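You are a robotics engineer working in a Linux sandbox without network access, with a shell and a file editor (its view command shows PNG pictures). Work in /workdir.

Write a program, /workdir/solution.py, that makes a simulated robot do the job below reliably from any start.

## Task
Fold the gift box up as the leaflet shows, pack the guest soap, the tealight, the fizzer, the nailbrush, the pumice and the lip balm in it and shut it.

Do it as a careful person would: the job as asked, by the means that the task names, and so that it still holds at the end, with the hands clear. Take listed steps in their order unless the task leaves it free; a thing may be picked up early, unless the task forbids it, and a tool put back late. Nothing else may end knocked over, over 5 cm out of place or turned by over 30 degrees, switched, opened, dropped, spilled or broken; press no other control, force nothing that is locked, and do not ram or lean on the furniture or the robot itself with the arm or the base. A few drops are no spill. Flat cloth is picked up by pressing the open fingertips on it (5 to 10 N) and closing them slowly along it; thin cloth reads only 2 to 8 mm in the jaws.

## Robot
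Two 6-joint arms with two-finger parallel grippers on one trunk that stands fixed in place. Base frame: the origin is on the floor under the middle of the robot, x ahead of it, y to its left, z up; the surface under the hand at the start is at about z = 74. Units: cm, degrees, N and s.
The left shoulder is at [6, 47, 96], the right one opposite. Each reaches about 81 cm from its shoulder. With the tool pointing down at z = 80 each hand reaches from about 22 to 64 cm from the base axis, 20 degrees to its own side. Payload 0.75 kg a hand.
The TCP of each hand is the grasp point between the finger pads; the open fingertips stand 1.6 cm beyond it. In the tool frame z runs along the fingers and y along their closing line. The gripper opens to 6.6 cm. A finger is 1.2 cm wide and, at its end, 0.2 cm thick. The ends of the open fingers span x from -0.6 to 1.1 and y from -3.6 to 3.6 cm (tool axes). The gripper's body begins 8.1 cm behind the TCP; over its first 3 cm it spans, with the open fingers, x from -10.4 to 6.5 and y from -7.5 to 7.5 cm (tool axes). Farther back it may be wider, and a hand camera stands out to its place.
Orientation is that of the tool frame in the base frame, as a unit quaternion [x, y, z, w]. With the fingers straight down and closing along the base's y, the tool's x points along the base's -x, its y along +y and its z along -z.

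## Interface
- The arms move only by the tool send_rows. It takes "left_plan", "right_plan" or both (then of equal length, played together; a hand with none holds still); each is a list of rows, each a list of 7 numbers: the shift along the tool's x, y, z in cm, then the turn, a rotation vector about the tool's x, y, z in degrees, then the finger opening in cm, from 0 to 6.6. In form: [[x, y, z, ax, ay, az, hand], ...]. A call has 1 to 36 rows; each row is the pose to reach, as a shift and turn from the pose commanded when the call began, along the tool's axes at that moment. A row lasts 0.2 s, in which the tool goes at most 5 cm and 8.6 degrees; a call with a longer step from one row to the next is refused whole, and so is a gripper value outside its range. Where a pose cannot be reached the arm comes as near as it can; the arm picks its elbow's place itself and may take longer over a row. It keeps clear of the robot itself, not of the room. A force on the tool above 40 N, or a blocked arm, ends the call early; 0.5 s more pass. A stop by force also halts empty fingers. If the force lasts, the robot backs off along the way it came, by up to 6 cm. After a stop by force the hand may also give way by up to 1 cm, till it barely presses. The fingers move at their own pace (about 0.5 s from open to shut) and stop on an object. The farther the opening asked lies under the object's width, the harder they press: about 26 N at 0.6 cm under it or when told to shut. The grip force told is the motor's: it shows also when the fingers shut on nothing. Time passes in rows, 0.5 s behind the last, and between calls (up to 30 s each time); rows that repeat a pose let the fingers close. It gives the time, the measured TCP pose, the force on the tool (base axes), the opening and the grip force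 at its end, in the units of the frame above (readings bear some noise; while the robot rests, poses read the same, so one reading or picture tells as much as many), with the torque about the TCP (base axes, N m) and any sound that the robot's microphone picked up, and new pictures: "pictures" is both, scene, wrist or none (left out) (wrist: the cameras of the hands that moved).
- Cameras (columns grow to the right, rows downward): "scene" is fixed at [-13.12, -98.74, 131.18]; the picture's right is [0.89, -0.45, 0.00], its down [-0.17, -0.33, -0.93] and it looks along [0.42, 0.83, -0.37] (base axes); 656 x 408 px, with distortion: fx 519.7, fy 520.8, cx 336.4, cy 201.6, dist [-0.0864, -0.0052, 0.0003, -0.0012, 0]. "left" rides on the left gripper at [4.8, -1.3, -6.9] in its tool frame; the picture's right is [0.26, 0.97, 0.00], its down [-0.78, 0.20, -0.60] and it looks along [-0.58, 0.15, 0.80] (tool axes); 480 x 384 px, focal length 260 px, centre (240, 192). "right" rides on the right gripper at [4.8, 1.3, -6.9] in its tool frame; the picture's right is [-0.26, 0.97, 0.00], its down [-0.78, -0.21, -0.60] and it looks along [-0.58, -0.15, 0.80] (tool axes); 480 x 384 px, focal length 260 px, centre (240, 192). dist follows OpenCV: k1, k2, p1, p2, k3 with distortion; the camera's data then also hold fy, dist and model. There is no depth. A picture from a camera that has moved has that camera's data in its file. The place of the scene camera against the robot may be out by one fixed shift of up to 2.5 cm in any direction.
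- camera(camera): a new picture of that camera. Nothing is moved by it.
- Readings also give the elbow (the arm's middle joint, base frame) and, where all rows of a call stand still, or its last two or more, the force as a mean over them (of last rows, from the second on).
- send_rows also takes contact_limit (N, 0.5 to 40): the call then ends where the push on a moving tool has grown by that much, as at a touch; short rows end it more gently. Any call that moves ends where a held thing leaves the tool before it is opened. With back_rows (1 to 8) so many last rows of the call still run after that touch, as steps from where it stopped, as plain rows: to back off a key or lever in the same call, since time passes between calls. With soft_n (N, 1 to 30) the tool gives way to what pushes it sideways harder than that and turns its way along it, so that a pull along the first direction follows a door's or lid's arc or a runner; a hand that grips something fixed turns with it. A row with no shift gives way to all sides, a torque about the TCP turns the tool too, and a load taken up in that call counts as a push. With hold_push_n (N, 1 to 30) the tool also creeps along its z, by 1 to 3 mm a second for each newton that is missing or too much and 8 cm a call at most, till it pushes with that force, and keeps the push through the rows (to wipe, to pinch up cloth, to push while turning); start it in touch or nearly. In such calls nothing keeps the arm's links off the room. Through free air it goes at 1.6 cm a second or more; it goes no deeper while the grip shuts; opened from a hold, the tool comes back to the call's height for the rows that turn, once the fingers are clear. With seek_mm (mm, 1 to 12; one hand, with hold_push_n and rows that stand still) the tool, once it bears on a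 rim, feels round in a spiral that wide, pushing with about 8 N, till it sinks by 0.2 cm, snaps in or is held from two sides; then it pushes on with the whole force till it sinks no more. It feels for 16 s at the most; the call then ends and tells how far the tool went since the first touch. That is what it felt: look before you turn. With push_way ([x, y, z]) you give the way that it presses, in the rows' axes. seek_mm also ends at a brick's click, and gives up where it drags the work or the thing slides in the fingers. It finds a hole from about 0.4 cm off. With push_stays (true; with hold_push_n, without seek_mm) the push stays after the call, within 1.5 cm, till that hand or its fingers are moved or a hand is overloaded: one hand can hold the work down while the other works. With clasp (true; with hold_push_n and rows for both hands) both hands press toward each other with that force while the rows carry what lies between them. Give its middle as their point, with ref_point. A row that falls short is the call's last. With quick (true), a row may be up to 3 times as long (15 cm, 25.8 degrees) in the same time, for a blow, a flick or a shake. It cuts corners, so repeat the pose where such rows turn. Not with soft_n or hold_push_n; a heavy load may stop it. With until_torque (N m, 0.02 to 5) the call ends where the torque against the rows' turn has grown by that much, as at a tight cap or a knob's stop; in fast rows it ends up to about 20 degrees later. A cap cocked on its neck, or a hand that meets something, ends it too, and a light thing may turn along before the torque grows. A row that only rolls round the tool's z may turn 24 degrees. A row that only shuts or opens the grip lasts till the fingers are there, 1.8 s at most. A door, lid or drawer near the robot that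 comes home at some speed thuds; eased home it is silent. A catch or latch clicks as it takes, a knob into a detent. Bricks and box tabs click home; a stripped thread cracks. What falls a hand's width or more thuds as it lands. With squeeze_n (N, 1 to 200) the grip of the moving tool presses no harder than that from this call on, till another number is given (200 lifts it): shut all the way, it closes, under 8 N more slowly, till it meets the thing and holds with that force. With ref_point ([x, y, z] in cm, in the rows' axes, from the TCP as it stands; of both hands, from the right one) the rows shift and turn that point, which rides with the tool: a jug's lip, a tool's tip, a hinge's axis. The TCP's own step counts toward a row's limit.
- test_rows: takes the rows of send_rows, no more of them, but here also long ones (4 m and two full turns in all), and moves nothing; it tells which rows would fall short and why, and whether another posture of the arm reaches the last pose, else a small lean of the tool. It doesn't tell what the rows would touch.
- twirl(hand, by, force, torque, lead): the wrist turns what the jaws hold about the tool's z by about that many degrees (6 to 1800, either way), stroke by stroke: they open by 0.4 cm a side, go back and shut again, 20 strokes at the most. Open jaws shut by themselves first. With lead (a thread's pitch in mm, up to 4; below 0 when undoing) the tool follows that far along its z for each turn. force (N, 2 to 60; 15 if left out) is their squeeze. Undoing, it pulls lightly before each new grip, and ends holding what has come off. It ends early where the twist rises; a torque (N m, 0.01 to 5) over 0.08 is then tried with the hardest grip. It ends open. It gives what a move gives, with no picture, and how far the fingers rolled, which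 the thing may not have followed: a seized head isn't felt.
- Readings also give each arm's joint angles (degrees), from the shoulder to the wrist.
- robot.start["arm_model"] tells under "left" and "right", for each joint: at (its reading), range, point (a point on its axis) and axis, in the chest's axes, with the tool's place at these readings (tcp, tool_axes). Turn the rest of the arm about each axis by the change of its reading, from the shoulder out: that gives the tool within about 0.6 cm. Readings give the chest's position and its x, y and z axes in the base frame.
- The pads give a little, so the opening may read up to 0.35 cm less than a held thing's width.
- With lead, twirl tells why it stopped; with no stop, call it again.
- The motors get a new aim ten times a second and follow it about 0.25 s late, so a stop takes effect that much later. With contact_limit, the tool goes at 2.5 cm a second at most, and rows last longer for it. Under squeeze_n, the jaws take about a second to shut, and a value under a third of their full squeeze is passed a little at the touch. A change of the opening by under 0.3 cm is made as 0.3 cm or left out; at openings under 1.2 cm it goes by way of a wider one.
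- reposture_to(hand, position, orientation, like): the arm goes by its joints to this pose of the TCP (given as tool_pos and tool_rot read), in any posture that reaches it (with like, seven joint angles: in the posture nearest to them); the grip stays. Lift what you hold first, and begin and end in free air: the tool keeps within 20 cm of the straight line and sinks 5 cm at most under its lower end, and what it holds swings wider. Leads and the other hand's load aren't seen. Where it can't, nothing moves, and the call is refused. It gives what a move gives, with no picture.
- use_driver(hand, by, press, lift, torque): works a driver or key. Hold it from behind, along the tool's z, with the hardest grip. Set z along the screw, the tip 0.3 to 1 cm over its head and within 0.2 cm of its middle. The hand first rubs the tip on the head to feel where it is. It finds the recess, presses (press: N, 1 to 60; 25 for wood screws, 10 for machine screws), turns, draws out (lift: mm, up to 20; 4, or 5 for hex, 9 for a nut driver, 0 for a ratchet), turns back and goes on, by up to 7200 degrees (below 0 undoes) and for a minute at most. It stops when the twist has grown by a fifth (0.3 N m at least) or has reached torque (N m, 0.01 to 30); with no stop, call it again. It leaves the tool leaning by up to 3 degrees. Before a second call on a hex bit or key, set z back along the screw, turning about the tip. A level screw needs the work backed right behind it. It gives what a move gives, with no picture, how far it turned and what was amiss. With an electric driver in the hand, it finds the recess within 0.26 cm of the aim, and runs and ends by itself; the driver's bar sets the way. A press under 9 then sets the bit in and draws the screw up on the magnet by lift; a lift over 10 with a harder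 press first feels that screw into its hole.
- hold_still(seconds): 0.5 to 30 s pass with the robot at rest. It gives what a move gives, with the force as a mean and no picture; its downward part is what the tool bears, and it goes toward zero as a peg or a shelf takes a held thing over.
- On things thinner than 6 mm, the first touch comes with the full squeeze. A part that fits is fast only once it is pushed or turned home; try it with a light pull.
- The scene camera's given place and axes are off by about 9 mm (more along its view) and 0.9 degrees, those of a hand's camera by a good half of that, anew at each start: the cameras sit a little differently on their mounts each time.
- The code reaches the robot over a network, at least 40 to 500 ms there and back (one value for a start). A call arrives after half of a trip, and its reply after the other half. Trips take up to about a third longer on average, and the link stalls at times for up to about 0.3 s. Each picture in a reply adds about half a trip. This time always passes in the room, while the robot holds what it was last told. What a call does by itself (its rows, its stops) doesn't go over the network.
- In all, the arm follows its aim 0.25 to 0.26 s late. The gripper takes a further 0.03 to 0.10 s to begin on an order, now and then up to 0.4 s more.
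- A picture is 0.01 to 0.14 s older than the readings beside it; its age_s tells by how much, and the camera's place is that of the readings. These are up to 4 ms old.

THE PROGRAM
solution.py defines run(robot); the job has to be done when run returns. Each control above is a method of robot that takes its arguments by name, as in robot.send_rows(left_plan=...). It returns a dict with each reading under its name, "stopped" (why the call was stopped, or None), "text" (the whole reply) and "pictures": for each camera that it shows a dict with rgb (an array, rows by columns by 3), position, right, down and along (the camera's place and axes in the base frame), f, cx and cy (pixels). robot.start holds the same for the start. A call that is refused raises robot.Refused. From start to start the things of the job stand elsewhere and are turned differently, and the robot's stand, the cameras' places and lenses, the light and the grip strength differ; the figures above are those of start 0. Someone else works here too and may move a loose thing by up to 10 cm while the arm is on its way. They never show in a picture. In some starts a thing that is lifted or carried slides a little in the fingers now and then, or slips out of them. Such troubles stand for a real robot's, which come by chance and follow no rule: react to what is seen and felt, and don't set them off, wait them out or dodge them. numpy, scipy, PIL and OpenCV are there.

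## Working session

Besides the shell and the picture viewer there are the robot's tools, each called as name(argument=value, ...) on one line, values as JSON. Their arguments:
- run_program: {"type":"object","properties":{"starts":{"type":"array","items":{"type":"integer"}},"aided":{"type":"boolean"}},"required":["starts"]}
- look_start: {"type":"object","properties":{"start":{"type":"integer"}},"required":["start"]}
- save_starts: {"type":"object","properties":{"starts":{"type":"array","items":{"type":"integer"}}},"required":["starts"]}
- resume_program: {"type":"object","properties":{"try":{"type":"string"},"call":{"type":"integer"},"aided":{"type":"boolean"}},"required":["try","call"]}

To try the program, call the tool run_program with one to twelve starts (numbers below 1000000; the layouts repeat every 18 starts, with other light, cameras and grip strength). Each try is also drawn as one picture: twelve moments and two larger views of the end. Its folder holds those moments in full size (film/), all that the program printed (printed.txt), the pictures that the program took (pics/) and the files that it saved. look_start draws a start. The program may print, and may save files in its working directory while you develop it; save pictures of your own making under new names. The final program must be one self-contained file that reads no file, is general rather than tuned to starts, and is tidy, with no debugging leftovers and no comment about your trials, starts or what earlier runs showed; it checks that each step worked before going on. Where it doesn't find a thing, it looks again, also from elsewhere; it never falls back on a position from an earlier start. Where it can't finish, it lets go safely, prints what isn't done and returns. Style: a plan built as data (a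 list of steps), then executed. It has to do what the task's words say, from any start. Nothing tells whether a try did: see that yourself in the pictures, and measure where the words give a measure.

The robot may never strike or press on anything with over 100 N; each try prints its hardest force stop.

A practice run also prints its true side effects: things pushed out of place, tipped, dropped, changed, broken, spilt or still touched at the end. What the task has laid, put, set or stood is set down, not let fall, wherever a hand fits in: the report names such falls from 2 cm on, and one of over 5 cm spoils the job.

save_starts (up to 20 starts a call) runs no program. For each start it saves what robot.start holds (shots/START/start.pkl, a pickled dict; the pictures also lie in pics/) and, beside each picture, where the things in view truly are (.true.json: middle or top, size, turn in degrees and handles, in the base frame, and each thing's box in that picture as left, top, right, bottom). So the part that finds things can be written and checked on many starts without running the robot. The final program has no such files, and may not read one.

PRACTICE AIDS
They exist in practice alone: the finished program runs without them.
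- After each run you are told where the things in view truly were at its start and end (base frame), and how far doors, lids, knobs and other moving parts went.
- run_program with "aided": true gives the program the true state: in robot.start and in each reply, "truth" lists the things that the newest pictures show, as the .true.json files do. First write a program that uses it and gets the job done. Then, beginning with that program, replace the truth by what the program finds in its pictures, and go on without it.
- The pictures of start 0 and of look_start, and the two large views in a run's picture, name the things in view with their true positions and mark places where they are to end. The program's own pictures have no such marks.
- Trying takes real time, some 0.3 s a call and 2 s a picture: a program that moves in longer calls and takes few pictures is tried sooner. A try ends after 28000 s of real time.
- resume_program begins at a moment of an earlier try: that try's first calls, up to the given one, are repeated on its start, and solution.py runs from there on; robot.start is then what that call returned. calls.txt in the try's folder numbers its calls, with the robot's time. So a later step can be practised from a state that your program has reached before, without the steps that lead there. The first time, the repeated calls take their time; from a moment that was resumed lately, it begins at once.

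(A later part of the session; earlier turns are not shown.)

```bash
cd /workdir; cat src/d_box.py src/e_view.py src/f_track.py
```

```text
# ---------------------------------------------------------------- the box

CARD = 0.3


class Panel:
    """A piece of the flat blank in the box's own axes, x across the box and y toward the lid.
    The first two corners are the ends of the crease that joins it to its parent."""

    def __init__(self, parent, *corners):
        self.parent = parent
        self.corners = np.array([(x, y, CARD / 2) for x, y in corners])
        self.crease = self.corners[:2].mean(0)
        along = np.abs(unit(self.corners[1] - self.corners[0]))
        out = unit((self.corners[2] - self.crease) * (1 - along))
        self.axes = np.column_stack([out, along, UP])
        self.length, self.half, _ = ((self.corners - self.crease) @ self.axes).max(0)

    def edges(self):
        """The ends of each edge and the way out of the panel there."""
        for a, b in zip(self.corners, np.roll(self.corners, -1, 0)):
            normal = unit(np.cross(b - a, UP))
            yield a, b, normal * np.sign(normal @ (a - self.corners.mean(0)))


def whole(parent, *corners):
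    """A panel across the box's middle, from its corners on one side."""
    first, *others = corners
    return Panel(parent, (-first[0], first[1]), *corners, *((-x, y) for x, y in reversed(others)))


def pair(name, parent, *corners):
    """A panel on each side of the box, from its corners on the right."""
    return {side + " " + name: Panel(parent.replace("its", side), *((sign * x, y) for x, y in corners))
            for side, sign in (("right", 1), ("left", -1))}


PANELS = {"base": whole(None, (9.15, -7.4), (9.15, 7.42)),
          "front wall": whole("base", (9.15, -7.4), (9.15, -12.11)),
          "wall top": whole("front wall", (8.82, -12.11), (8.8, -12.77)),
          "inner wall": whole("wall top", (8.8, -12.77), (8.64, -17.4)),
          **pair("tab", "inner wall", (3.4, -17.4), (6.4, -17.4), (6.4, -17.7), (3.4, -17.7)),
          **pair("side", "base", (9.15, -7.07), (9.15, 7.07), (13.89, 7.07), (13.89, -7.07)),
          **pair("front ear", "its side", (9.35, -7.07), (13.7, -7.07), (13.7, -11), (12.8, -12.99), (9.35, -12.99)),
          **pair("back ear", "its side", (9.35, 7.07), (13.7, 7.07), (13.7, 10.4), (12.7, 12.35), (9.35, 12.35)),
          "back wall": whole("base", (9.15, 7.42), (9.15, 12.11)),
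          "lid": whole("back wall", (8.72, 12.11), (8.72, 25.9)),
          **pair("wing", "lid", (8.72, 12.4), (8.72, 25.22), (12.62, 23.62), (12.62, 16.85), (11.65, 15.03),
                 (10.68, 13.72), (9.6, 12.87)),
          "flap": whole("lid", (8.2, 25.9), (7.12, 29.8))}


def family(panel):
    """A panel and all that hang on it."""
    return [panel] + [name for child in PANELS if PANELS[child].parent == panel for name in family(child)]


class Box:
    """Where the box lies (x, y and turn) and how far each crease is bent."""

    def __init__(self, place, angles=None):
        self.place = np.array(place, float)
        self.angles = dict.fromkeys(PANELS, 0.0) | (angles or {})
        self.carried = {"base": (vec(place[0], place[1], TABLE), rot_z(place[2]))}

    def bent(self, angles):
        return Box(self.place, self.angles | angles)

    def at(self, place):
        return Box(place, self.angles)

    def point(self, x, y, z=0.0):
        return self.carried["base"][0] + self.way(x, y, z)

    def way(self, x, y, z=0.0):
        return self.carried["base"][1] @ (x, y, z)

    def carry(self, name):
        """The shift and turn that take a panel's points on the flat blank to where they are now."""
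        if name not in self.carried:
            panel = PANELS[name]
            shift, rot = self.carry(panel.parent)
            bend = turn(self.angles[name] * vec(panel.axes[1, 0], -panel.axes[0, 0], 0))
            self.carried[name] = shift + rot @ (panel.crease - bend @ panel.crease), rot @ bend
        return self.carried[name]

    def frame(self, name):
        """The middle of a panel's crease, and its axes: out from the crease, along it, and off its inner face."""
        shift, rot = self.carry(name)
        return shift + rot @ PANELS[name].crease, rot @ PANELS[name].axes

    def on(self, name, out, along=0.0, off=0.0):
        crease, axes = self.frame(name)
        return crease + axes @ (out, along, off)

    def corners(self, name):
        shift, rot = self.carry(name)
        return shift + PANELS[name].corners @ rot.T

    def blocks(self, without=()):
        """The panels as blocks: middle, axes and half size."""
        return [(self.on(name, panel.length / 2), self.frame(name)[1], vec(panel.length / 2, panel.half, CARD / 2))
                for name, panel in PANELS.items() if name not in without and "tab" not in name]


# ---------------------------------------------------------------- the hands' shape and what is in their way

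ROBOT_BODY = [(vec(0, 0, 76), np.eye(3), vec(18.5, 70, 9)), (vec(0, 0, 100), np.eye(3), vec(12, 35, 40))]


def finger_points(opening):
    """Points on the edges of the fingers, from the middle of the fingertips, and the room that each wants."""
    points = [(x, side * (opening / 2 + y), -d, 0.09 * d - 0.12)
              for side in (1, -1) for d in (0, 0.6, 1.2, 1.9, 2.7, 3.6, 4.6, 5.7, 7)
              for x in (-0.47 - 0.35 * d, 0.47 + 0.21 * d) for y in (0, min(0.26 + 0.41 * d, 2.2))]
    return np.array(points)


def hand_balls(opening):
    """Balls that fill the hand: middle and radius. The first eight are the fingers."""
    fingers = [(-0.07 * d, side * (opening / 2 + 0.6 * r), -d, r) for d, r in ((1, 0.8), (3, 1.4), (5.5, 2), (8, 2.2))
               for side in (1, -1)]
    rail = [(-0.4, y, -11.2, 2.3) for y in (-5.6, -2.8, 0, 2.8, 5.6)]
    return np.array(fingers + rail + [(-8.4, 0, -11, 3), (-4.5, 0, -12.5, 2.5), (4.4, 0, -9.3, 2.6),
                                      (0, 0, -14.5, 3.7), (0, 0, -18, 3.5), (0, 0, -21.6, 3.5)])


def placed(shape, tips, rots):
    """A shape's points at one or many poses of the fingertips."""
    return np.asarray(tips)[..., None, :] + shape[:, :3] @ np.swapaxes(rots, -1, -2)


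def distance(points, blocks):
    """How far each point is from the nearest block."""
    flat = points.reshape(-1, 3)
    nearest = np.full(len(flat), np.inf)
    for middle, axes, half in blocks:
        x, y, z = np.abs(axes.T @ flat.T - (middle @ axes)[:, None]) - half[:, None]
        outside = np.sqrt(np.maximum(x, 0) ** 2 + np.maximum(y, 0) ** 2 + np.maximum(z, 0) ** 2)
        nearest = np.minimum(nearest, outside + np.minimum(np.maximum(np.maximum(x, y), z), 0))
    return nearest.reshape(points.shape[:-1])


def room(tips, rots, opening, blocks, for_fingers=None):
    """The room that the hand has at each pose: that of its fingers beyond what they want, and that of its body."""
    fingers, body = finger_points(opening), hand_balls(opening)[8:]
    points, balls = placed(fingers, tips, rots), placed(body, tips, rots)
    fine = np.minimum(distance(points, blocks if for_fingers is None else for_fingers), points[..., 2] - TABLE)
    rough = np.minimum(distance(balls, blocks + ROBOT_BODY), balls[..., 2] - TABLE)
    return (fine - fingers[:, 3]).min(-1), (rough - body[:, 3]).min(-1)


def apart(tips, rots, opening, other):
    """The gap between a hand at each pose and the other arm's hand as it stands."""
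    mine, theirs = hand_balls(opening), hand_balls(other.opening)
    gaps = cdist(placed(mine, tips, rots).reshape(-1, 3), placed(theirs, *other.pose())) - theirs[:, 3]
    return (gaps.min(1).reshape(len(tips), -1) - mine[:, 3]).min(1)


# ---------------------------------------------------------------- pictures

GRID_CORNER = vec(-10, -75)
GRID_SIZE = 130, 150


class View:
    """A picture with its camera, and which of its pixels are card and which are robot."""

    def __init__(self, picture, arm=None):
        self.arm = arm
        self.rgb = np.asarray(picture["rgb"])
        self.focal = vec(picture["f"], picture.get("fy", picture["f"]))
        self.centre = vec(picture["cx"], picture["cy"])
        self.dist = picture.get("dist")
        colour = self.rgb.astype(np.float32)
        self.chroma = (colour[..., 1] + colour[..., 2]) / 2 - colour[..., 0]
        self.value = colour.max(2)
        self.teal = np.clip(2 * self.chroma / (self.value + 8), 0, 1)
        self.card = self.teal > 0.5
        dark = cv2.morphologyEx(((self.value < 78) & ~self.card).astype(np.uint8), cv2.MORPH_OPEN, np.ones((7, 7)))
        if arm is None:
            self.camera = (np.array(picture["position"], float),
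                           np.column_stack([picture[k] for k in ("right", "down", "along")]))
        else:
            self.joints = arm.joints.copy()
            self.camera = arm.camera(self.joints)
            for side, finger in zip((1, -1), np.split(finger_points(arm.gap)[:, :3], 2)):
                finger[:, 1] -= 0.11 * side * finger[:, 2]
                hull = cv2.convexHull(np.clip(self.project(finger, arm.mount()), -9999, 9999).astype(np.int32))
                cv2.fillConvexPoly(dark, hull, 1)
        self.hidden = (cv2.dilate(dark, np.ones((7, 7))) > 0).astype(np.float32)

    def project(self, points, camera=None):
        place, axes = camera or self.camera
        local = (points - place) @ axes
        flat = local[..., :2] / np.maximum(local[..., 2:], 1e-2)
        if self.dist is not None:
            r2 = np.minimum(np.sum(flat ** 2, -1, keepdims=True), 1.5)
            flat = flat * (1 + self.dist[0] * r2 + self.dist[1] * r2 ** 2)
        return self.centre + self.focal * flat

    def rays(self, pixels, camera=None):
        flat = (pixels - self.centre) / self.focal
        return np.concatenate([flat, np.ones(flat.shape[:-1] + (1,))], -1) @ (camera or self.camera)[1].T

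    def lookup(self, image, pixels, outside=0.0):
        return map_coordinates(np.asarray(image, np.float32), [pixels[..., 1] - 0.5, pixels[..., 0] - 0.5],
                               order=1, cval=outside)

    def fitness(self, point):
        """How well the picture shows what lies round a point: in full, from near and from above."""
        pixels = self.project(point + vec(*product((-2.5, 0, 2.5), (-2.5, 0, 2.5), (1,))))
        way = self.camera[0] - point
        return np.mean(self.lookup(self.hidden, pixels, 1.0) < 0.1) ** 3 * way[2] ** 2 / np.linalg.norm(way) ** 3

    def across(self, points, outward, along, camera=None):
        """The pixels of edge points and the picture's directions square to the edge and out of it."""
        pixels = self.project(points, camera)
        tangent = self.project(points + 0.02 * along, camera) - pixels
        normal = np.column_stack([tangent[:, 1], -tangent[:, 0]])
        normal /= np.linalg.norm(normal, axis=1, keepdims=True) + 1e-9
        side = np.sum(normal * (self.project(points + 0.02 * outward, camera) - pixels), 1)
        return pixels, normal * np.where(side < 0, -1, 1)[:, None]

    def card_edges(self, pixels, normals, window):
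        """Where the card ends along each normal, nearest to the pixel: which were found, and their offsets."""
        steps = np.arange(-window - 3, window + 3.01, 0.5)
        ray = pixels[:, None] + normals[:, None] * steps[None, :, None]
        card = self.lookup(self.card, ray) >= 0.5
        free = self.lookup(self.hidden, ray, 1.0) < 0.1
        edge = card[:, 6:-7] & ~card[:, 7:-6] & card[:, :-13] & ~card[:, 12:-1] & free[:, 12:-1] & free[:, 7:-6]
        nearest = np.where(edge, np.abs(steps[6:-7]), 1e3).argmin(1)
        profile = np.take_along_axis(self.lookup(self.chroma, ray), nearest[:, None] + np.arange(13), 1)
        share = np.clip(profile / np.maximum(profile[:, :2].mean(1, keepdims=True), 1), 0, 1)
        return edge.any(1), steps[nearest] - 0.25 + 0.5 * share.sum(1)

    def card_map(self):
        """The table from above, a cell a centimetre: 1 where the view shows card, -1 where it shows none."""
        x, y = np.meshgrid(*(np.arange(n) for n in GRID_SIZE), indexing="ij")
        pixels = self.project(np.dstack([x + GRID_CORNER[0], y + GRID_CORNER[1], np.full(x.shape, TABLE)]))
        return self.lookup(np.where(self.card, 1.0, self.hidden - 1), pixels)


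def match_box(evidence, box, eye, shift, spin):
    """The place, within a shift and a spin of its own, where the box as seen from an eye best covers a card map."""
    best = -np.inf, None
    for angle in box.place[2] + np.arange(-spin, spin + 0.1, 3):
        mask = np.zeros((65, 65), np.uint8)
        turned = box.at((*box.place[:2], angle))
        for name in PANELS:
            sight = turned.corners(name) - eye
            shadow = eye + sight * (TABLE - eye[2]) / np.minimum(sight[:, 2:], -1)
            cells = (shadow[:, :2] - box.place[:2] + 32)[:, ::-1]
            cv2.fillConvexPoly(mask, np.round(cells * 16).astype(np.int32), 255, cv2.LINE_AA, 4)
        score = cv2.matchTemplate(evidence, cv2.erode(mask, np.ones((2, 2))) / np.float32(255), cv2.TM_CCORR)
        x, y = np.meshgrid(*(np.arange(n) + 31.5 + c for n, c in zip(score.shape, GRID_CORNER)), indexing="ij")
        away = np.hypot(x - box.place[0], y - box.place[1]) / shift
        score = np.where(away > 1, -np.inf, score - 4 * away ** 2 - 4 * ((angle - box.place[2]) / spin) ** 2)
        k = np.unravel_index(score.argmax(), score.shape)
        if score[k] > best[0]:
            best = score[k], vec(x[k], y[k], wrap(angle))
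    return best[1]


LOOKS = np.array([leaning(azimuth, lean, roll) for lean in (8, 22, 36, 50) for azimuth in range(0, 360, 30)
                  for roll in range(-180, 180, 20)])


def in_sight(places, axes, targets):
    """Which targets a hand's camera at each of some poses sees past its open fingers."""
    local = (targets - places[:, None]) @ axes
    u, v = np.moveaxis(local[..., :2] / np.maximum(local[..., 2:], 1e-2), -1, 0)
    return (np.abs(u) < 0.85) & (v > -0.68) & (v < np.where(np.abs(u) < 0.25, 0.6, -0.28))


def vantages(arm, other, targets, blocks, ranges):
    """Free postures from which an arm's camera looks down at some targets, its places, and the targets it sees."""
    place, axes = arm.mount()
    sight = np.concatenate([LOOKS @ axes @ unit((0, v, 1)) for v in (-0.45, 0.0)])
    steep = sight[:, 2] < -0.8
    rots = np.concatenate([np.concatenate([LOOKS, LOOKS])[steep]] * len(ranges))
    eyes = np.concatenate([targets.mean(0) - sight[steep] * reach for reach in ranges])
    tips = eyes - rots @ place
    q, margin = arm.reach(tips, rots)
    fit = np.flatnonzero((margin > 8) & (np.abs(q[:, 3]) < 80))
    if len(fit):
        fit = fit[np.min([*room(tips[fit], rots[fit], WIDE_OPEN, blocks),
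                          apart(tips[fit], rots[fit], WIDE_OPEN, other) - 1], 0) > 3]
    seen = in_sight(eyes[fit], rots[fit] @ axes, targets)
    ways = targets - eyes[fit, None]
    balls = hand_balls(other.opening)
    for middle, radius in zip(placed(balls, *other.pose()), balls[:, 3]):
        offset = (middle - eyes[fit])[:, None]
        share = np.clip(np.sum(offset * ways, -1) / np.sum(ways ** 2, -1), 0, 1)
        seen &= np.linalg.norm(offset - share[..., None] * ways, axis=-1) > radius + 0.5
    return q[fit], eyes[fit], seen


# ---------------------------------------------------------------- following the box in pictures

def edge_samples():
    """Points on the edges of both faces of each panel, the ways out and along there, and the panel's number."""
    samples = [(a + (b - a) * t + face * UP, normal, unit(b - a), (k, k, k))
               for k, panel in enumerate(PANELS.values()) for a, b, normal in panel.edges()
               for count in [int(np.linalg.norm(b - a) / 0.6)] for t in (np.arange(count) + 0.5) / max(count, 1)
               for face in (CARD / 2, -CARD / 2)]
    points, outward, along, owner = np.array(samples).transpose(1, 0, 2)
    return points, outward, along, owner[:, 0].astype(int)


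def panel_planes():
    """Nine planes round each panel: their normals, a point on each, and whether it is a cut edge."""
    planes = []
    for name, panel in PANELS.items():
        creases = [other.crease for other in PANELS.values() if other.parent == name] + [panel.crease]
        own = [(normal, a, not any(abs((c - (a + b) / 2) @ normal) < 0.01 and np.linalg.norm(c - (a + b) / 2) < 1
                                   for c in creases)) for a, b, normal in panel.edges()]
        own += [(face * UP, panel.crease + face * UP * CARD / 2, False) for face in (1, -1)]
        planes.append(own + own[-1:] * (9 - len(own)))
    return [np.array([[plane[k] for plane in own] for own in planes]) for k in range(3)]


EDGE_POINTS, EDGE_OUTWARD, EDGE_ALONG, EDGE_OWNER = edge_samples()
PLANE_NORMALS, PLANE_POINTS, PLANE_CUT = panel_planes()


def edges_of(names):
    return np.flatnonzero(np.isin(EDGE_OWNER, [list(PANELS).index(name) for name in names]))


def edge_points(box, chosen):
    """Some edge samples in the base frame, and their panels' turns."""
    shifts, rots = (np.array(part)[EDGE_OWNER[chosen]] for part in zip(*map(box.carry, PANELS)))
    return shifts + np.einsum("nij,nj->ni", rots, EDGE_POINTS[chosen]), rots


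def shoot(box, eye, rays):
    """How many of its lengths each ray goes till it meets the box, and whether it meets a printed face."""
    shifts, rots = map(np.array, zip(*map(box.carry, PANELS)))
    normals = np.einsum("pij,pkj->kpi", rots, PLANE_NORMALS)
    ahead = np.sum(normals * (shifts + np.einsum("pij,pkj->kpi", rots, PLANE_POINTS) - eye), -1)
    rate = normals @ rays.T
    meet = ahead[..., None] / np.where(np.abs(rate) < 1e-9, 1e-9, rate)
    entering = np.where(rate < 0, meet, -np.inf)
    enter = entering.max(0)
    depth = np.where((enter < np.where(rate < 0, np.inf, meet).min(0)) & (enter > 0), enter, np.inf)
    first = depth.argmin(0)
    plane = entering[:, first, np.arange(len(rays))].argmax(0)
    return depth.min(0), np.isfinite(depth.min(0)) & ~PLANE_CUT[first, plane]


def outline(view, box, chosen, camera):
    """Those edge samples at which the picture should show a printed face end: numbers, pixels and ways out."""
    points, rots = edge_points(box, chosen)
    outward, along = (np.einsum("nij,nj->ni", rots, ways[chosen]) for ways in (EDGE_OUTWARD, EDGE_ALONG))
    pixels, normals = view.across(points, outward, along, camera)
    keep = np.all([view.lookup(view.hidden, pixels + k * normals, 1.0) < 0.1 for k in (-3, 3)], 0)
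    keep[keep] = shoot(box, camera[0], points[keep] - camera[0])[0] > 0.995
    chosen, pixels, normals = chosen[keep], pixels[keep], normals[keep]
    inner, outer = (shoot(box, camera[0], view.rays(pixels + k * normals, camera))[1] for k in (-0.7, 0.7))
    keep = inner != outer
    return chosen[keep], pixels[keep], (normals * np.where(inner, 1, -1)[:, None])[keep]


def face_ends(view, pixels, normals, window):
    """How sharply a printed face ends near each pixel, and how far along the normal."""
    steps = np.arange(-window - 1.5, window + 1.51, 0.5)
    ray = pixels[:, None] + normals[:, None] * steps[None, :, None]
    level = np.mean([view.lookup(view.teal, ray + k * (normals[:, None, ::-1] * (1, -1))) for k in (-2, 0, 2)], 0)
    fall = (level[:, :-4] - level[:, 4:]) * (view.lookup(view.hidden, ray[:, 2:-2], 1.0) < 0.1)
    peak = 1 + (np.minimum(fall, 0.45) + 0.05 * fall - 0.15 * np.abs(steps[2:-2]) / window)[:, 1:-1].argmax(1)
    near = np.clip(peak[:, None] + np.arange(-3, 4), 0, fall.shape[1] - 1)
    weight = np.maximum(np.take_along_axis(fall, near, 1), 1e-3) ** 2
    return np.sqrt(weight.max(1)), np.sum(weight * steps[2 + near], 1) / weight.sum(1)


def scan(view, box, name, doubt):
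    """The angle of a crease, within some doubt of its own, that a picture bears out best, or None."""
    chosen, best = edges_of(family(name)), (3.0, None)
    for angle in box.angles[name] + np.arange(-doubt, doubt + 0.1, 2.5):
        if -80 < angle < 175:
            _, pixels, normals = outline(view, box.bent({name: angle}), chosen, view.camera)
            sharp, offset = face_ends(view, pixels, normals, 3)
            score = np.sum(np.minimum(sharp / 0.4, 1) * (1 - np.abs(offset) / 8) - 0.4)
            best = max(best, (score, angle), key=lambda option: option[0])
    return best[1]


def refine(view, box, doubts, shift, windows):
    """Fit the place and the creases that are in doubt by a few degrees to a picture.
    Gives the box, the doubts that are left and the share of its outline that fits."""
    lost = {name for crease, doubt in doubts.items() if doubt > 12 for name in family(crease)}
    free = [name for name, doubt in doubts.items() if doubt > 0 and name not in lost]
    chosen = edges_of([name for name in PANELS if name not in lost])
    pivot = box.point(0, 0)

    def state(x):
        tilt = turn((x[4], x[5], 0))
        return (Box(x[:3], box.angles | dict(zip(free, x[6:]))),
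                (pivot + tilt @ (view.camera[0] - pivot) + x[3] * UP, tilt @ view.camera[1]))

    x = mean = vec(*box.place, 0, 0, 0, *(box.angles[name] for name in free))
    spread = vec(shift, shift, 3 * shift, 0.2, 0.5, 0.5, *(doubts[name] for name in free))
    for window in windows:
        seen, pixels, normals = outline(view, state(x)[0], chosen, state(x)[1])
        sharp, offset = face_ends(view, pixels, normals, window)
        found = sharp > 0.25
        if found.sum() < 12:
            return box, doubts, 0.0
        target = (pixels + normals * offset[:, None])[found]

        def miss(values):
            now, camera = state(values)
            return np.sum((view.project(edge_points(now, seen[found])[0], camera) - target) * normals[found], 1)

        x, covariance = solve(miss, x, mean, spread, 2.5, max(window / 4, 1), 2)
    left = dict(zip(free, np.sqrt(np.diag(covariance))[6:]))
    return state(x)[0], doubts | left, np.sum(np.abs(miss(x)) < 1.3) / max(len(seen), 30)


def track(view, box, doubts, shift):
    """Fit the box to a picture, from a place that may be out by a shift and creases that are in doubt.
    Gives the box, the doubts that are left and the share of its outline that fits."""
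    box, doubts = refine(view, box, doubts, shift, (18, 12, 7, 4))[0], dict(doubts)
    for name in PANELS:
        if doubts[name] > 12 and all(doubts[other] <= 12 for other in PANELS if name in family(other)[1:]):
            angle = scan(view, box, name, doubts[name])
            if angle is not None:
                box, doubts[name] = box.bent({name: angle}), 8.0
    return refine(view, box, doubts, shift, (8, 5, 3, 3))
```

```bash
cd /workdir; cat src/h_stroke.py src/i_folds.py
```

```text
# ---------------------------------------------------------------- strokes: fingertip paths with forces

NONE = np.zeros(3)


class Touch(NamedTuple):
    """A fingertip's place on a path, the box as it is then, the force, the way into what is touched, the opening,
    the hand's turn from that of the stroke, and how far up the finger the card may bear."""
    point: np.ndarray
    box: Box
    force: np.ndarray = NONE
    into: np.ndarray = -UP
    opening: float = 0.0
    pitch: np.ndarray = np.eye(3)
    span: float = 0.0


class Stroke(NamedTuple):
    """A path, the turns of the hand that may do it, the way its working finger faces (none if both work alike),
    the panels it works on, by how much the fingers may be short of room, and the range that each joint wants spare."""
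    touches: list
    turns: np.ndarray
    facing: np.ndarray = UP
    panels: tuple = ()
    slack: float = 1e-3
    spare: float = 28.0

    def pose(self, touch, turns):
        """The fingertips' pose at a touch, for one turn of the hand or many."""
        side = -np.sign(turns[..., 1] @ self.facing)[..., None]
        rots = touch.pitch @ turns
        x, y, z = np.moveaxis(touch.into @ rots, -1, 0)
        thick = np.maximum(y * side[..., 0], 0) if touch.opening > 0 else np.abs(y)
        flank = np.maximum(0.21 * x, -0.35 * x) + 0.41 * thick - z
        bulge = 0.47 * np.abs(x) + 0.26 * thick + touch.span * np.maximum(flank, 0)
        return touch.point - side * rots[..., 1] * touch.opening / 2 - touch.into * bulge[..., None], rots


def ramps(facing, tilts, yaws=(0,), spins=range(-50, 51, 5)):
    """Turns of the hand in which the inner face of a finger looks a level way, tilted up like a ramp."""
    down = [np.array([[0, s, 0], [s, 0, 0], [0, 0, -1]]) for s in (1, -1)]
    return np.array([rot_z(heading(facing) + yaw) @ rot_y(-tilt) @ rot_x(spin) @ hand
                     for tilt in tilts for yaw in yaws for spin in spins for hand in down])


def pointers(leans, toward=(1, 0), spread=180):
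    """Turns of the hand in which the fingers lean toward a level way, give or take a spread."""
    return np.array([leaning(heading(toward) + azimuth, lean, roll) for lean in leans
                     for azimuth in np.arange(-spread, spread + 1, 15) for roll in range(-180, 180, 20)])


def swept(stroke, turn_of_hand, arm=None):
    """The balls of a hand along a stroke; with an arm, where it is told to be as it presses."""
    balls = []
    for touch in stroke.touches:
        pose, shape = stroke.pose(touch, turn_of_hand), hand_balls(touch.opening)
        pose = arm.pressing(*pose, touch.force) if arm and touch.force.any() else pose
        balls.append(np.column_stack([placed(shape, *pose), shape[:, 3]]))
    return np.concatenate(balls)


def rank(arm, stroke, things):
    """The turns of the hand in which an arm can do a stroke, best first, with how good each is (0 to 1)."""
    turns, worth = stroke.turns, np.ones(len(stroke.turns))
    for touch in stroke.touches:
        worth = np.minimum(worth, arm.reach(*stroke.pose(touch, turns))[1] / (0.9 * stroke.spare) - 0.11)
    for touch in stroke.touches:
        turns, worth = turns[worth > 0], worth[worth > 0]
        fine, rough = room(*stroke.pose(touch, turns), touch.opening, touch.box.blocks() + things,
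                           touch.box.blocks(stroke.panels) + things)
        worth = np.minimum(worth, np.minimum((fine / stroke.slack + 1) / 2, rough / 2))
    turns, worth = turns[worth > 0], worth[worth > 0]
    order = np.argsort(-worth, kind="stable")
    return turns[order], worth[order]


def cast(arms, work, holds, things):
    """Share a stroke and one of some holds, the earlier the better, out between the arms.
    Gives the worth, the working arm, both hands' turns and the hold."""
    best = 0, None, None, None, None
    for arm, other in (arms, arms[::-1]):
        turns, worth = rank(arm, work, things)
        paths = {}
        for place, hold in enumerate(holds):
            liking = 0.8 ** place
            if not len(turns) or liking * worth[0] <= best[0]:
                break
            held, held_worth = rank(other, hold, things)
            shape = hand_balls(hold.touches[-1].opening)
            balls = placed(shape, *hold.pose(hold.touches[-1], held))
            for k in np.unique(np.geomspace(1, len(turns), 16).astype(int) - 1):
                if not len(held) or liking * worth[k] <= best[0]:
                    break
                if k not in paths:
                    paths[k] = np.concatenate([swept(work, turns[k]), swept(work, turns[k], arm) - (0, 0, 0, 1.5)])
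                gaps = (cdist(balls.reshape(-1, 3), paths[k][:, :3]) - paths[k][:, 3]).min(1).reshape(len(held), -1)
                both = liking * np.minimum(np.minimum(held_worth, worth[k]), (gaps - shape[:, 3]).min(1) / 3)
                if both.max() > best[0]:
                    best = both.max(), arm, turns[k], held[both.argmax()], hold
    return best


# ---------------------------------------------------------------- the strokes that fold the box

def torque(panel, angle):
    """What a fresh crease resists with at an angle, in N cm."""
    return PANELS[panel].half * np.interp(angle, (0, 16, 90, 160), (0, 3.3, 3.5, 5.6))


def holding(box, x, y, force, states=()):
    """Shut fingers that press the card to the table."""
    point = box.point(x, y, CARD)
    touches = [Touch(point + 7 * UP, box)] + [Touch(point + 0.7 * UP, state) for state in states]
    touches += [Touch(point + 0.7 * UP, box), Touch(point, box, -5 * UP), Touch(point, box, -force * UP)]
    return Stroke(touches, pointers((20, 30, 38)))


def sliding(box, place):
    """Shut fingers press on the middle of the flat blank and draw it over the table."""
    end = box.at(place)
    begin, stop = box.point(0, 5, CARD), end.point(0, 5, CARD)
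    pull = 2.5 * unit(stop - begin) - 7 * UP
    return Stroke([Touch(begin + 7 * UP, box), Touch(begin + 0.7 * UP, box), Touch(begin, box, -7 * UP),
                   Touch(begin, box, pull), Touch(stop, end, pull), Touch(stop, end, -7 * UP),
                   Touch(stop + 0.7 * UP, end), Touch(stop + 7 * UP, end)], pointers((20, 30, 38)))


def carrying(box, side, place):
    """The fingers take a standing side and lead the box over the table."""
    def at(share, opening, out=2.4):
        spin = share * wrap(place[2] - box.place[2])
        state = box.at((*(box.place + share * (place - box.place))[:2], box.place[2] + spin))
        return Touch(state.on(side, 2.4) + (out - 2.4) * UP, state, opening=opening, pitch=rot_z(spin))

    touches = [at(0, 3, 8), at(0, 3), *(at(share, 0.01) for share in np.linspace(0, 1, 5)), at(1, 3), at(1, 3, 8)]
    return Stroke(touches, ramps(box.way(1, 0), (0,), spins=range(-40, 41, 5)), NONE, (side,))


def prying(box, panel, along, hinge, push, overhang):
    """A finger slides up to a flat panel's edge, sinks its pad below it, pushes on it, lifts it and lets it down.
    Where the edge hangs over that of the table, the finger sinks without being pressed."""
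    length, away = PANELS[panel].length, 1.3
    out = box.bent({hinge: 0, panel: 0}).frame(panel)[1][:, 0]
    edge = box.on(panel, length, along, -CARD / 2) * (1, 1, 0) + TABLE * UP
    lever = (edge - box.frame(hinge)[0]) @ out
    down, sink = (5, 5) if overhang else (2, 20)
    touches = [Touch(edge + away * out + 6 * UP, box), Touch(edge + away * out + UP, box),
               Touch(edge + away * out, box, -6 * UP), Touch(edge + 0.6 * out, box, -(down + 1) * UP - 4 * out),
               *(Touch(edge, box, -force * UP - push * out) for force in (down, sink, down))]
    for a in (4, 8, 12, 17, 24, 32):
        state = box.bent({hinge: box.angles[hinge] + a})
        point = edge + state.on(panel, length, along) - box.on(panel, length, along)
        touches.append(Touch(point, state, (torque(hinge, a) / lever + 4 - down - push * sin(a)) * UP - push * out,
                             pitch=turn(min(1.5 * a, 15) * np.cross(UP, out))))
    touches += [touches[-1]._replace(force=NONE), Touch(point + (away + 1.2) * out, box),
                Touch(edge + (away + 0.2) * out + 2 * UP, box)]
    touches = [touch._replace(opening=WIDE_OPEN) for touch in touches]
    return Stroke(touches, ramps(-out, (5,)), -out, (panel,))


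def bending(box, panel, along, angle):
    """A finger gets under a panel's raised edge, carries it up and over, and goes back."""
    length, begin = PANELS[panel].length, box.angles[panel]
    out = box.bent({panel: 0}).frame(panel)[1][:, 0]

    def at(a, share=1.0):
        state = box.bent({panel: a})
        normal = state.frame(panel)[1][:, 2]
        if a < 90:
            point = state.on(panel, length, along, -CARD / 2)
            return Touch(point - UP * min(1.5, point[2] - TABLE - 0.1), state, share * torque(panel, a) / length * normal)
        return Touch(state.on(panel, length - 1.5, along, -CARD / 2), state,
                     share * torque(panel, a) / (length - 1.2) * normal, normal)

    under = at(min(begin, 89), 0).point
    start = [Touch(under + 1.5 * out + 6 * UP, box), Touch(under + 1.5 * out, box), Touch(under, box, -5 * out)]
    over = [at(a) for a in (30, 45, 60, 75) if a > begin + 5] + [at(a) for a in np.linspace(90, angle, 5)]
    back = [at(angle - 25, 0.5), at(angle - 50, 0.2), at(angle - 80, 0), at(angle - 100, 0)]
    back.append(back[-1]._replace(point=back[-1].point + 5 * UP))
    touches = [touch._replace(opening=WIDE_OPEN) for touch in start + over + back]
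    return Stroke(touches, ramps(-out, (8, 14, 20, 28), (0, -12, 12)), -out, (panel,))


def sweeping(box, ear, angle):
    """Shut fingers push an ear round its upright crease, low and far out so that its side stays, and go back."""
    side, radius = PANELS[ear].parent, PANELS[ear].length - 1.3

    def at(a, away=0.0, push=1.0):
        state = box.bent({ear: a})
        crease, axes = state.frame(ear)
        point = crease + radius * axes[:, 0] - (CARD / 2 + away) * axes[:, 2]
        return Touch(point - 0.9 * UP, state, push * torque(ear, max(a, 0)) / radius * axes[:, 2], axes[:, 2], span=1.8)

    begin = box.angles[ear]
    first, last = at(begin, 1.5, 0), at(angle - 85, 0.8, 0)
    touches = [at(a) for a in np.linspace(begin + 5, angle, 8)] + [at(angle - 25, 0, 0.5), at(angle - 50, 0, 0), last]
    touches = [first._replace(point=first.point + 6 * UP), first, *touches]
    done = box.bent({ear: 90, side: 90})
    inward, end = done.frame(side)[1][:, 2], np.sign(PANELS[ear].crease[1]) * 6.3
    for along, off, force in ((1.7 * end, 2, 0), (end, 2, 0), (end, CARD / 2, 4), (end, 2, 0)):
        touches.append(Touch(done.on(side, 3.2, along, -off), done, force * inward, inward, span=1.8))
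    touches.append(touches[-1]._replace(point=touches[-1].point + 5 * UP))
    return Stroke(touches, pointers((30, 38, 45), -box.bent({ear: 0}).frame(ear)[1][:, 0], 15), UP, (ear, side))


def rolling(box):
    """One finger raises the front wall and turns the inner wall over; with the other it pinches the two together."""
    out = box.way(0, -1)
    under = box.on("inner wall", 4.63) * (1, 1, 0) + (TABLE + 0.3) * UP

    def state(wall, fold):
        top = min(max(fold / 2, fold - 14), 90)
        return box.bent({"front wall": wall, "wall top": top, "inner wall": fold - top})

    def tilted(angle):
        return turn(angle * np.cross(UP, out))

    touches = [Touch(under + 1.5 * out + 6 * UP, box, pitch=tilted(40)), Touch(under + 1.5 * out, box, pitch=tilted(40)),
               Touch(under, box, -2 * out, pitch=tilted(40))]
    for wall, opening in ((25, 0), (40, 1.5), (55, 3.0), (72, 4.5)):
        now = state(wall, 13)
        touches.append(Touch(now.on("inner wall", 4.63, 0, -CARD / 2) - 1.6 * UP, now,
                             3.3 * now.frame("inner wall")[1][:, 2], -UP, opening, tilted(40)))
    for fold, tilt in ((30, 40), (50, 40), (70, 35), (90, 25), (110, 10), (128, 0), (143, 0)):
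        now = state(90, fold)
        lever = np.interp(fold, (30, 110, 143), (3.3, 3.4, 4.4))
        normal, point = now.frame("inner wall")[1][:, 2], now.on("inner wall", lever, 0, -CARD / 2)
        force = 24 / lever * normal
        opening = ((box.point(0, -7.55) - point) @ out) / cos(tilt) + np.interp(fold, (30, 50, 110), (2, 1.2, 0))
        if fold > 90:
            force = force * UP - 5 * out
        touches.append(Touch(point, now, force, normal, opening, tilted(tilt)))
    for opening, press in ((3.3, 7), (2.5, 2), (1.8, 0), (1.2, 0)):
        touches.append(Touch(box.point(0, opening - 7.55, CARD), now, -press * UP - 4 * out, opening=opening))
    return Stroke(touches, ramps(out, (0,), spins=range(-30, 31, 5)), out, ("front wall", "wall top", "inner wall"))


def locking(box):
    """The fingers shut on the doubled front wall, take it higher up, push its tabs home and press on its top."""
    def at(z, opening, force=0.0):
        return Touch(box.point(0, opening / 2 - 7.15, z), box, -force * UP, opening=opening)

    top = box.point(0, -6.85, 5.1)
    return [at(0.4, 0.01), at(0.4, 1.6), at(2.2, 1.6), at(2.2, 0.01), at(2, 0.01, 8), at(2, 0.01, 14), at(2, 0.01, 20),
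            at(1.6, 0.01), at(1.6, 2.4), at(7.5, 2.4), Touch(top + 2 * UP, box), Touch(top, box, -8 * UP),
            Touch(top, box, -16 * UP), Touch(top + 5 * UP, box)]


def on_lid(box, wall, lid, reach, force, away=0.0):
    """Shut fingers on the lid's outer face."""
    state = box.bent({"back wall": wall, "lid": lid})
    normal = state.frame("lid")[1][:, 2]
    return Touch(state.on("lid", reach, 0, -CARD / 2 - away), state, force * normal, normal)


def under_lid(box, wall, lid, force, away=0.0):
    """Shut fingers with the lid's end on their back."""
    state = box.bent({"back wall": wall, "lid": lid})
    point = state.on("lid", PANELS["lid"].length, 0, -CARD / 2) + box.way(0, away - 1, -2.3)
    return Touch(np.maximum(point, (-np.inf, -np.inf, TABLE + 0.1)), state, force * state.frame("lid")[1][:, 2])


def hoisting(box, wing):
    """The fingers take a wing and swing the lid up by it, so that the back wall's crease bends and not the lid's."""
    facing = box.way(1, 0)

    def at(wall, opening, out=2.2, force=0.0):
        state = box.bent({"back wall": wall, "lid": box.angles["lid"] + force})
        axes = state.frame("lid")[1]
        return Touch(state.on(wing, out, 1.2) - facing * opening / 2, state, force * (axes[:, 2] + axes[:, 0]), -UP, opening,
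                     turn(0.5 * wall * facing))

    begin = box.angles["back wall"]
    touches = [at(begin, 3, 8), at(begin, 3), at(begin, 0.01)]
    touches += [at(wall, 0.01, force=2.5) for wall in np.linspace(begin + 8, 62, 6)]
    touches += [at(48, 0.01), at(32, 0.01), at(32, 3), at(32, 3, 8)]
    return Stroke(touches, ramps(facing, (0,), spins=range(-35, 36, 5)), facing, (wing,))


def uprighting(box):
    """The way up from where the lid rests: under its end and down its face, till the back wall stands."""
    wall, lid = box.angles["back wall"], box.angles["lid"]
    first = under_lid(box, wall, lid, 0, 3.5) if wall + lid < 60 else on_lid(box, wall, lid, 11.5, 0, 2)
    touches = [first._replace(point=first.point + box.way(0, 2, 8)), first]
    touches += [under_lid(box, slope - lid - 4, lid + 4, 1.5) for slope in (40, 54) if slope > wall + lid + 4]
    touches += [on_lid(box, slope - lid - 6, lid + 6, reach, force)
                for slope, reach, force in ((68, 11.5, 2), (78, 9, 2.5), (86, 7, 3)) if slope > wall + lid + 6]
    return touches + [on_lid(box, 90, lid + 10, 5, 4), on_lid(box, 90, max(lid + 14, 25), 4.5, 6)]


def raising(box):
    """Shut fingers raise the lid till the back wall stands, and let it sink back."""
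    touches = uprighting(box)
    touches += [on_lid(box, 75, 8, 7, 1), on_lid(box, 62, 6, 11.5, 0), under_lid(box, 42, 5, 0, 3)]
    touches.append(touches[-1]._replace(point=touches[-1].point + box.way(0, 2, 8)))
    return Stroke(touches, pointers((46, 52, 58), box.way(0, -1), 30), UP, ("lid", "flap"))


def steadying(box, x, force, states):
    """Shut fingers that press on the front wall's top from outside."""
    point = box.point(x, -7.25, 5.0)
    touches = [Touch(point + 5 * UP, box)] + [Touch(point + 0.7 * UP, state) for state in states]
    touches += [Touch(point + 0.7 * UP, box), Touch(point, box, -5 * UP), Touch(point, box, -force * UP)]
    return Stroke(touches, pointers((38, 45, 52), box.way(0, 1), 45))


def shutting(box):
    """Shut fingers push the lid from behind, over and down."""
    touches = uprighting(box) + [on_lid(box, 90, lid, reach, force) for lid, reach, force in (
        (40, 4.5, 7), (50, 5.5, 6), (60, 6, 5), (70, 6, 7), (75, 6, 7), (79, 6, 7), (85, 6, 12), (92, 6, 20))]
    touches.append(on_lid(box, 90, 92, 6, 0, 6))
    return Stroke(touches, pointers((46, 52, 58), box.way(0, -1), 30), UP, ("lid", "flap", "back wall"))


def tucking(box):
    """Shut fingers fold back the flap of the lowered lid and go down with it."""
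    def at(lid, flap, reach, force, away=0.0):
        state = box.bent({"back wall": 90, "lid": lid, "flap": flap})
        normal = state.frame("flap")[1][:, 2]
        return Touch(state.on("flap", reach, 0, -CARD / 2 - away), state, force * normal, normal)

    lid, flap = box.angles["lid"], box.angles["flap"]
    return [Touch(box.point(0, -10.5, 8.5), box), at(lid, flap, 3, 0, 1.2), at(lid, flap, 3, 0),
            *(at(lid, angle, 3, 0.1 * (angle - 66)) for angle in (80, 90, 100, 108, 112)),
            at(70, 110, 2.6, 4), at(75, 107, 2.2, 4), at(79, 104, 1.6, 4)]


def handling(box, point, turns, opening):
    """The fingers come down on both sides of a point of a floor."""
    return Stroke([Touch(point + rise * UP, box, opening=opening) for rise in (8.5, 3, 0.35)], turns, NONE, (), 0.5, 14)
```

```bash
cd /workdir; cat src/j_work.py
```

```text
# ---------------------------------------------------------------- moving among the things on the table

HOME = vec(25, -5, 90, 0, 80, 0)
UNCHARTED = vec(72, 0, 88), np.eye(3), vec(14, 40, 14)


class Bench:
    """Both hands at the box: what is known of the table, and the moves that all steps are made of."""

    def __init__(self, hands):
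        self.hands = hands
        self.box = None
        self.doubts = dict.fromkeys(PANELS, 0.0)
        self.edge = 38.0
        self.leaflet = UNCHARTED
        self.wares = {}
        self.packed = {}
        self.holder = None
        self.depth = dict.fromkeys(hands.arms, 0.0)

    def things(self, without=None):
        """What stands on the table beside the box, as blocks."""
        return [self.leaflet] + [WARES[name].block(place) for name, place in self.wares.items() if name != without]

    def blocks(self, spare=0.0):
        return [(middle, axes, half + spare) for middle, axes, half in self.box.blocks() + self.things()]

    # ------------------------------------------------------------ through free air

    def leg(self, arm, begin, end, opening, blocks):
        """A free course between two postures, with the shoulder raised as far as it has to be, or None."""
        times = np.linspace(0, 1, 17)
        for lift in (0, 5, 12, 22, 32):
            course = begin + np.outer(times, end - begin) - np.outer(lift * np.sin(np.pi * times), (0, 1, 0, 0, 0, 0))
            tips, rots = map(np.array, zip(*map(arm.pose, course)))
            free = np.min([*room(tips, rots, opening, blocks), apart(tips, rots, opening, self.hands.other(arm))], 0)
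            if np.all(free > np.minimum(1.5, np.minimum(free[0] + 4 * times, free[-1] + 4 - 4 * times)) - 0.05):
                return course

    def route(self, arm, q, opening, spare):
        """Rows that take an arm through free air to these readings; the fingers move in the middle of the way."""
        blocks = self.blocks(spare)

        def ways_out(joints, gap):
            """Courses that lead from a posture into freer air."""
            yield [joints[None]]
            tip, rot = arm.pose(joints)
            for way in (6 * UP, -7 * rot[:, 2], 6 * UP - 8 * rot[:, 2], 14 * UP, 16 * UP - 12 * rot[:, 2]):
                there, margin = arm.reach(tip + way, rot)
                first = self.leg(arm, joints, there, gap, blocks) if margin > 0 else None
                if first is not None:
                    yield [first]
                    second = self.leg(arm, there, np.append(HOME[:5], there[5]), gap, blocks)
                    if second is not None:
                        yield [first, second]

        ends = [], []
        for options in zip_longest(ways_out(arm.aim, arm.opening), ways_out(q, opening)):
            for side, option in enumerate(options):
                if option is None:
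                    continue
                ends[side].append(option)
                for out, back in product(*([option] if k == side else ends[k] for k in (0, 1))):
                    middle = self.leg(arm, out[-1][-1], back[-1][-1], max(opening, arm.opening), blocks)
                    if middle is not None:
                        parts = ([(course, arm.opening) for course in out] + [(middle, opening)]
                                 + [(course[::-1], opening) for course in back[::-1]])
                        return [row for course, gap in parts if len(course) > 1
                                for row in self.hands.follow(arm, course, gap)]
        raise Failed("the %s hand finds no free way" % arm.name)

    def play(self, plans, rest=0, **options):
        if not self.hands.play(plans, rest, **options):
            raise Failed(self.hands.reply["stopped"] or "a hand fell short of its path")

    def travel(self, arm, q, opening, spare=0.0, picture=False):
        self.hands.anchor(arm)
        self.play({arm: self.route(arm, q, opening, spare)}, 2 * picture, pictures="wrist" if picture else None)

    def park(self, arm):
        if np.abs(arm.aim - HOME)[:5].max() > 1:
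            self.travel(arm, np.append(HOME[:5], arm.aim[5]), arm.opening)

    def withdraw(self, arm):
        """Open the fingers on what they hold and lift the hand out, the way that has the most room."""
        opening = max(arm.opening, min(arm.gap + 1, WIDE_OPEN) if arm.gap > 0.12 else 0)
        tip, rot = arm.pose()
        options = [(sum(min(room(tip + share * way, rot, opening, self.blocks())) for share in (0.3, 0.6, 1)), k, way)
                   for k, way in enumerate((6 * UP, -6 * rot[:, 2], 4 * UP - 3 * rot[:, 2], *(4 * UP + 3 * np.cross(UP, w)
                                            for w in (rot[:, 0], -rot[:, 0], rot[:, 1], -rot[:, 1]))))
                   if arm.reach(tip + way, rot)[1] > 0]
        arm.steady = False
        if options and min(room(tip, rot, opening, self.blocks())) < 3:
            self.hands.move(arm, [(tip, rot, opening)] * 3 + [(tip + max(options)[2], rot)], 5, squeeze_n=200)

    def recover(self):
        """Bring both hands into free air, the holding one last."""
        for arm in sorted(self.hands.arms, key=lambda a: a.steady):
            self.withdraw(arm)
        self.holder = None

    # ------------------------------------------------------------ keeping the box in sight

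    def expect(self, angles, doubt):
        self.box = self.box.bent(angles)
        self.doubts |= dict.fromkeys(angles, doubt)

    def glance(self, arm, search=False):
        """Follow the box in the picture that an arm's camera has now. Says whether it fits."""
        view = self.hands.view(arm)
        box, doubts, share = track(view, self.box, self.doubts, 0.7)
        if share < 0.5 and search:
            place = match_box(view.card_map(), self.box, view.camera[0], 13, 45)
            box, doubts, share = track(view, self.box.at(place), self.doubts, 1.2)
        if share >= 0.5:
            self.box, self.doubts = box, {name: doubt and max(doubt, 2.0) for name, doubt in doubts.items()}
        return share >= 0.5

    def look(self, *panels):
        """Look at the box, from elsewhere if need be, till it is made out and the angles of some panels are known."""
        arms = [self.hands.other(self.holder[0])] if self.holder else self.hands.arms
        used = []
        for _ in range(4):
            targets = np.concatenate([self.box.corners(name) for name in ("base", *panels)])
            options = []
            for arm in arms:
                q, eyes, seen = vantages(arm, self.hands.other(arm), targets, self.blocks(), (25, 32, 39))
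                worth = seen.mean(1) - 0.002 * np.abs(q - arm.aim).max(1)
                for name in panels:
                    sight = self.box.on(name, PANELS[name].length) - eyes
                    worth += 15 * np.abs(sight @ self.box.frame(name)[1][:, 0]) / np.sum(sight ** 2, 1) / len(panels)
                for eye in used:
                    worth -= np.exp(-np.linalg.norm(eyes - eye, axis=1) / 10)
                options += [(worth.max(), arm, q[worth.argmax()], eyes[worth.argmax()])] if len(q) else []
            if not options:
                break
            _, arm, q, eye = max(options, key=lambda option: option[0])
            used.append(eye)
            self.travel(arm, q, WIDE_OPEN, picture=True)
            if self.glance(arm, search=True) and all(self.doubts[name] < 5 for name in panels):
                return
        raise Failed("the box is not made out")

    def scout(self, arm, targets, count, ranges):
        """Views from which an arm's camera covers some points of the table."""
        q, _, seen = vantages(arm, self.hands.other(arm), targets, self.blocks(), ranges)
        wanted = np.ones(len(targets))
        for _ in range(min(count, len(q))):
            k = (seen @ wanted / len(targets) - 0.0006 * np.abs(q - arm.aim).max(1)).argmax()
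            self.travel(arm, q[k], WIDE_OPEN, picture=True)
            wanted[seen[k]] *= 0.2
            seen[np.abs(q - q[k]).max(1) < 25] = False
            yield self.hands.view(arm)

    # ------------------------------------------------------------ in touch

    def aim(self, arm, stroke, turn_of_hand, touch):
        tip, rot = stroke.pose(touch, turn_of_hand)
        return *arm.pressing(tip + self.depth[arm] * UP, rot, touch.force), touch.opening

    def run(self, arm, stroke, turn_of_hand, touches, speed=5.0, rest=1, **options):
        """Play touches of a stroke, while the holding hand leans against their level push."""
        plans = {arm: []}
        for touch in touches:
            rows = self.hands.line(arm, [self.aim(arm, stroke, turn_of_hand, touch)], speed, (plans[arm] or [None])[-1])
            plans[arm] += rows
            if self.holder and self.holder[0] is not arm:
                other, hold, held = self.holder
                press = hold.touches[-1]
                press = press._replace(force=press.force - touch.force * (0.6, 0.6, 0))
                begin = plans[other][-1][0] if plans.setdefault(other, []) else other.aim
                end = other.reach(*self.aim(other, hold, held, press)[:2])[0]
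                plans[other] += [(begin + (end - begin) * (k + 1) / len(rows), other.opening) for k in range(len(rows))]
        self.play({mover: rows for mover, rows in plans.items()
                   if mover is arm or max(np.abs(q - mover.aim).max() for q, _ in rows) > 0.15}, rest, **options)

    def miss(self, arm, stroke, touch):
        """How far the fingertip is from where a touch wants it."""
        tip, rot = arm.pose()
        return tip - self.depth[arm] * UP - stroke.pose(touch, touch.pitch.T @ rot)[0]

    def drive(self, arm, stroke, turn_of_hand, touches):
        """Play touches one by one and adapt the push so that the fingertip keeps up."""
        extra = 0.0
        for k, touch in enumerate(touches + touches[-1:] * 3):
            way = unit(touch.force)
            self.run(arm, stroke, turn_of_hand, [touch._replace(force=touch.force + extra * way)], 6.0, 0)
            lag = -self.miss(arm, stroke, touch) @ way
            if k >= len(touches) - 1 and lag < 0.25:
                break
            give = (arm.pose(arm.joints + arm.give(arm.joints) @ way)[0] - arm.pose()[0]) @ way
            extra = np.clip(extra + 0.6 * lag / give, -0.7 * np.linalg.norm(touch.force), 14)

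    def enter(self, arm, stroke, turn_of_hand, **options):
        first = stroke.touches[0]
        self.travel(arm, arm.reach(*stroke.pose(first, turn_of_hand))[0], first.opening, **options)

    def let_go(self):
        """The holding hand leaves the box."""
        if self.holder:
            arm, hold, turn_of_hand = self.holder
            arm.steady, self.holder = False, None
            self.run(arm, hold, turn_of_hand, [hold.touches[-2], hold.touches[-3], hold.touches[0]], 8, 0)
        self.depth = dict.fromkeys(self.hands.arms, 0.0)

    # ------------------------------------------------------------ bringing the box to where the hands can work

    def can_go(self, place):
        """Whether the box stays on the table and off the other things, at a place and on its way there."""
        rim = (edge_points(self.box, np.arange(0, len(EDGE_POINTS), 4))[0] - self.box.point(0, 0))
        step = vec(*(place - self.box.place)[:2], wrap(place[2] - self.box.place[2]))
        gaps = [distance(rim @ rot_z(share * step[2]).T + self.box.point(0, 0) + share * step * (1, 1, 0),
                         self.things()).min() for share in np.linspace(0, 1, 7)]
        return place[0] > self.edge + 6.5 and min(gaps) >= min(gaps[0], 1.0)

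    def ferry(self, place):
        """The best worth, arm, stroke and turn of the hand with which the box is taken to a place."""
        sides = [side for side in ("right side", "left side") if self.box.angles[side] > 75]
        options = [(0.0, None, None, None)]
        for arm, stroke in product(self.hands.arms, [carrying(self.box, side, place) for side in sides]
                                   or [sliding(self.box, place)]):
            turns, worth = rank(arm, stroke, self.things())
            options += [(worth[0], arm, stroke, turns[0])] if len(turns) else []
        return max(options, key=lambda option: option[0])

    def station(self, worth_at, liked):
        """A place that the box can be taken to, near a liked one, that is worth more than the present one, or None.
        The liked one is given for a lid toward the robot's right."""
        here, flat = self.box.place, max(self.box.angles["right side"], self.box.angles["left side"]) <= 75
        places = np.array(list(product(np.arange(34, 52, 1.5), np.arange(-15, 16, 2.5), np.arange(140, 221, 10.0))))
        costs = np.linalg.norm((places - liked) / (2, 5, 12), axis=1)
        if cos(here[2]) > 0:
            places = places * (1, -1, -1) + (0, 0, 180)
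        if flat:
            costs[np.abs(wrap(places[:, 2] - here[2])) > np.abs(wrap(places[:, 2] - here[2])).min()] = np.inf
            places[:, 2] = here[2]
        costs += 0.3 * np.linalg.norm(wrap(places - here) / (2, 5, 12), axis=1)
        costs[np.linalg.norm(wrap(places - here) / (1, 1, 5), axis=1) < 1] = np.inf
        best, tried = (worth_at(self.box) + 0.03, None), 0
        while best[0] < 0.33 and tried < 40 and np.isfinite(costs.min()):
            place = places[costs.argmin()]
            costs[costs.argmin()] = np.inf
            if self.can_go(place):
                tried += 1
                worth = worth_at(self.box.at(place))
                if worth > best[0] and self.ferry(place)[0] > 0.1:
                    best = worth, place
                costs += (0.8 if worth < 0.1 else 0.2) * np.exp(-np.sum((wrap(places - place) / (2, 5, 12)) ** 2, 1))
        return best[1]

    def shift(self, place):
        _, arm, stroke, turn_of_hand = self.ferry(place)
        self.park(self.hands.other(arm))
        self.enter(arm, stroke, turn_of_hand)
        touches = stroke.touches
        self.run(arm, stroke, turn_of_hand, touches[1:2], 8, 0)
        self.run(arm, stroke, turn_of_hand, touches[2:3], 3, 3)
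        begin = arm.pose()[0]
        try:
            self.run(arm, stroke, turn_of_hand, touches[3:-2], 4, 2)
        finally:
            done = np.linalg.norm(arm.pose()[0] - begin) / (np.linalg.norm(touches[-3].point - touches[2].point) + 1e-6)
            self.box = self.box.at(place if done > 0.8 else self.box.place + done * wrap(place - self.box.place))
        self.run(arm, stroke, turn_of_hand, touches[-2:-1], 3, 2)
        self.run(arm, stroke, turn_of_hand, touches[-1:], 8, 0)
        self.look()

    def settle(self, worth_at, liked):
        """Leave the box where it is if the place is worth enough, else take it to a better one."""
        self.let_go()
        for enough in (0.25, 0.15, 0.1):
            place = None if worth_at(self.box) >= enough else self.station(worth_at, liked)
            if place is None:
                return
            self.shift(place)

    def prepare(self, make, liked):
        """Bring the box to where the stroke and a hold that make gives can be done, put the hold on and bring the
        working hand to its start. Gives that arm and its turn."""
        @cache
        def shared(box):
            work, holds = make(box)
            holds = [hold for hold in holds if hold.touches[-1].point[0] > self.edge + 1]
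            return (0, None) if work is None else (*cast(self.hands.arms, work, holds, self.things()), work)

        self.settle(lambda box: shared(box)[0], liked)
        if shared(self.box)[1] is None:
            raise Failed("no way is found for the hands")
        _, arm, turn_of_hand, held, hold, work = shared(self.box)
        other, planned = self.hands.other(arm), self.box.place
        self.park(arm)
        self.enter(other, hold, held)
        self.run(other, hold, held, hold.touches[-3:-2], 10)
        self.run(other, hold, held, hold.touches[-2:], 3)
        self.holder, other.steady = (other, hold, held), True
        self.enter(arm, work, turn_of_hand, picture=True)
        if not self.glance(arm):
            self.look()
            self.enter(arm, work, turn_of_hand)
        if np.linalg.norm(wrap(self.box.place - planned) / (2, 2, 10)) > 1:
            raise Failed("the box has moved")
        return arm, turn_of_hand
```

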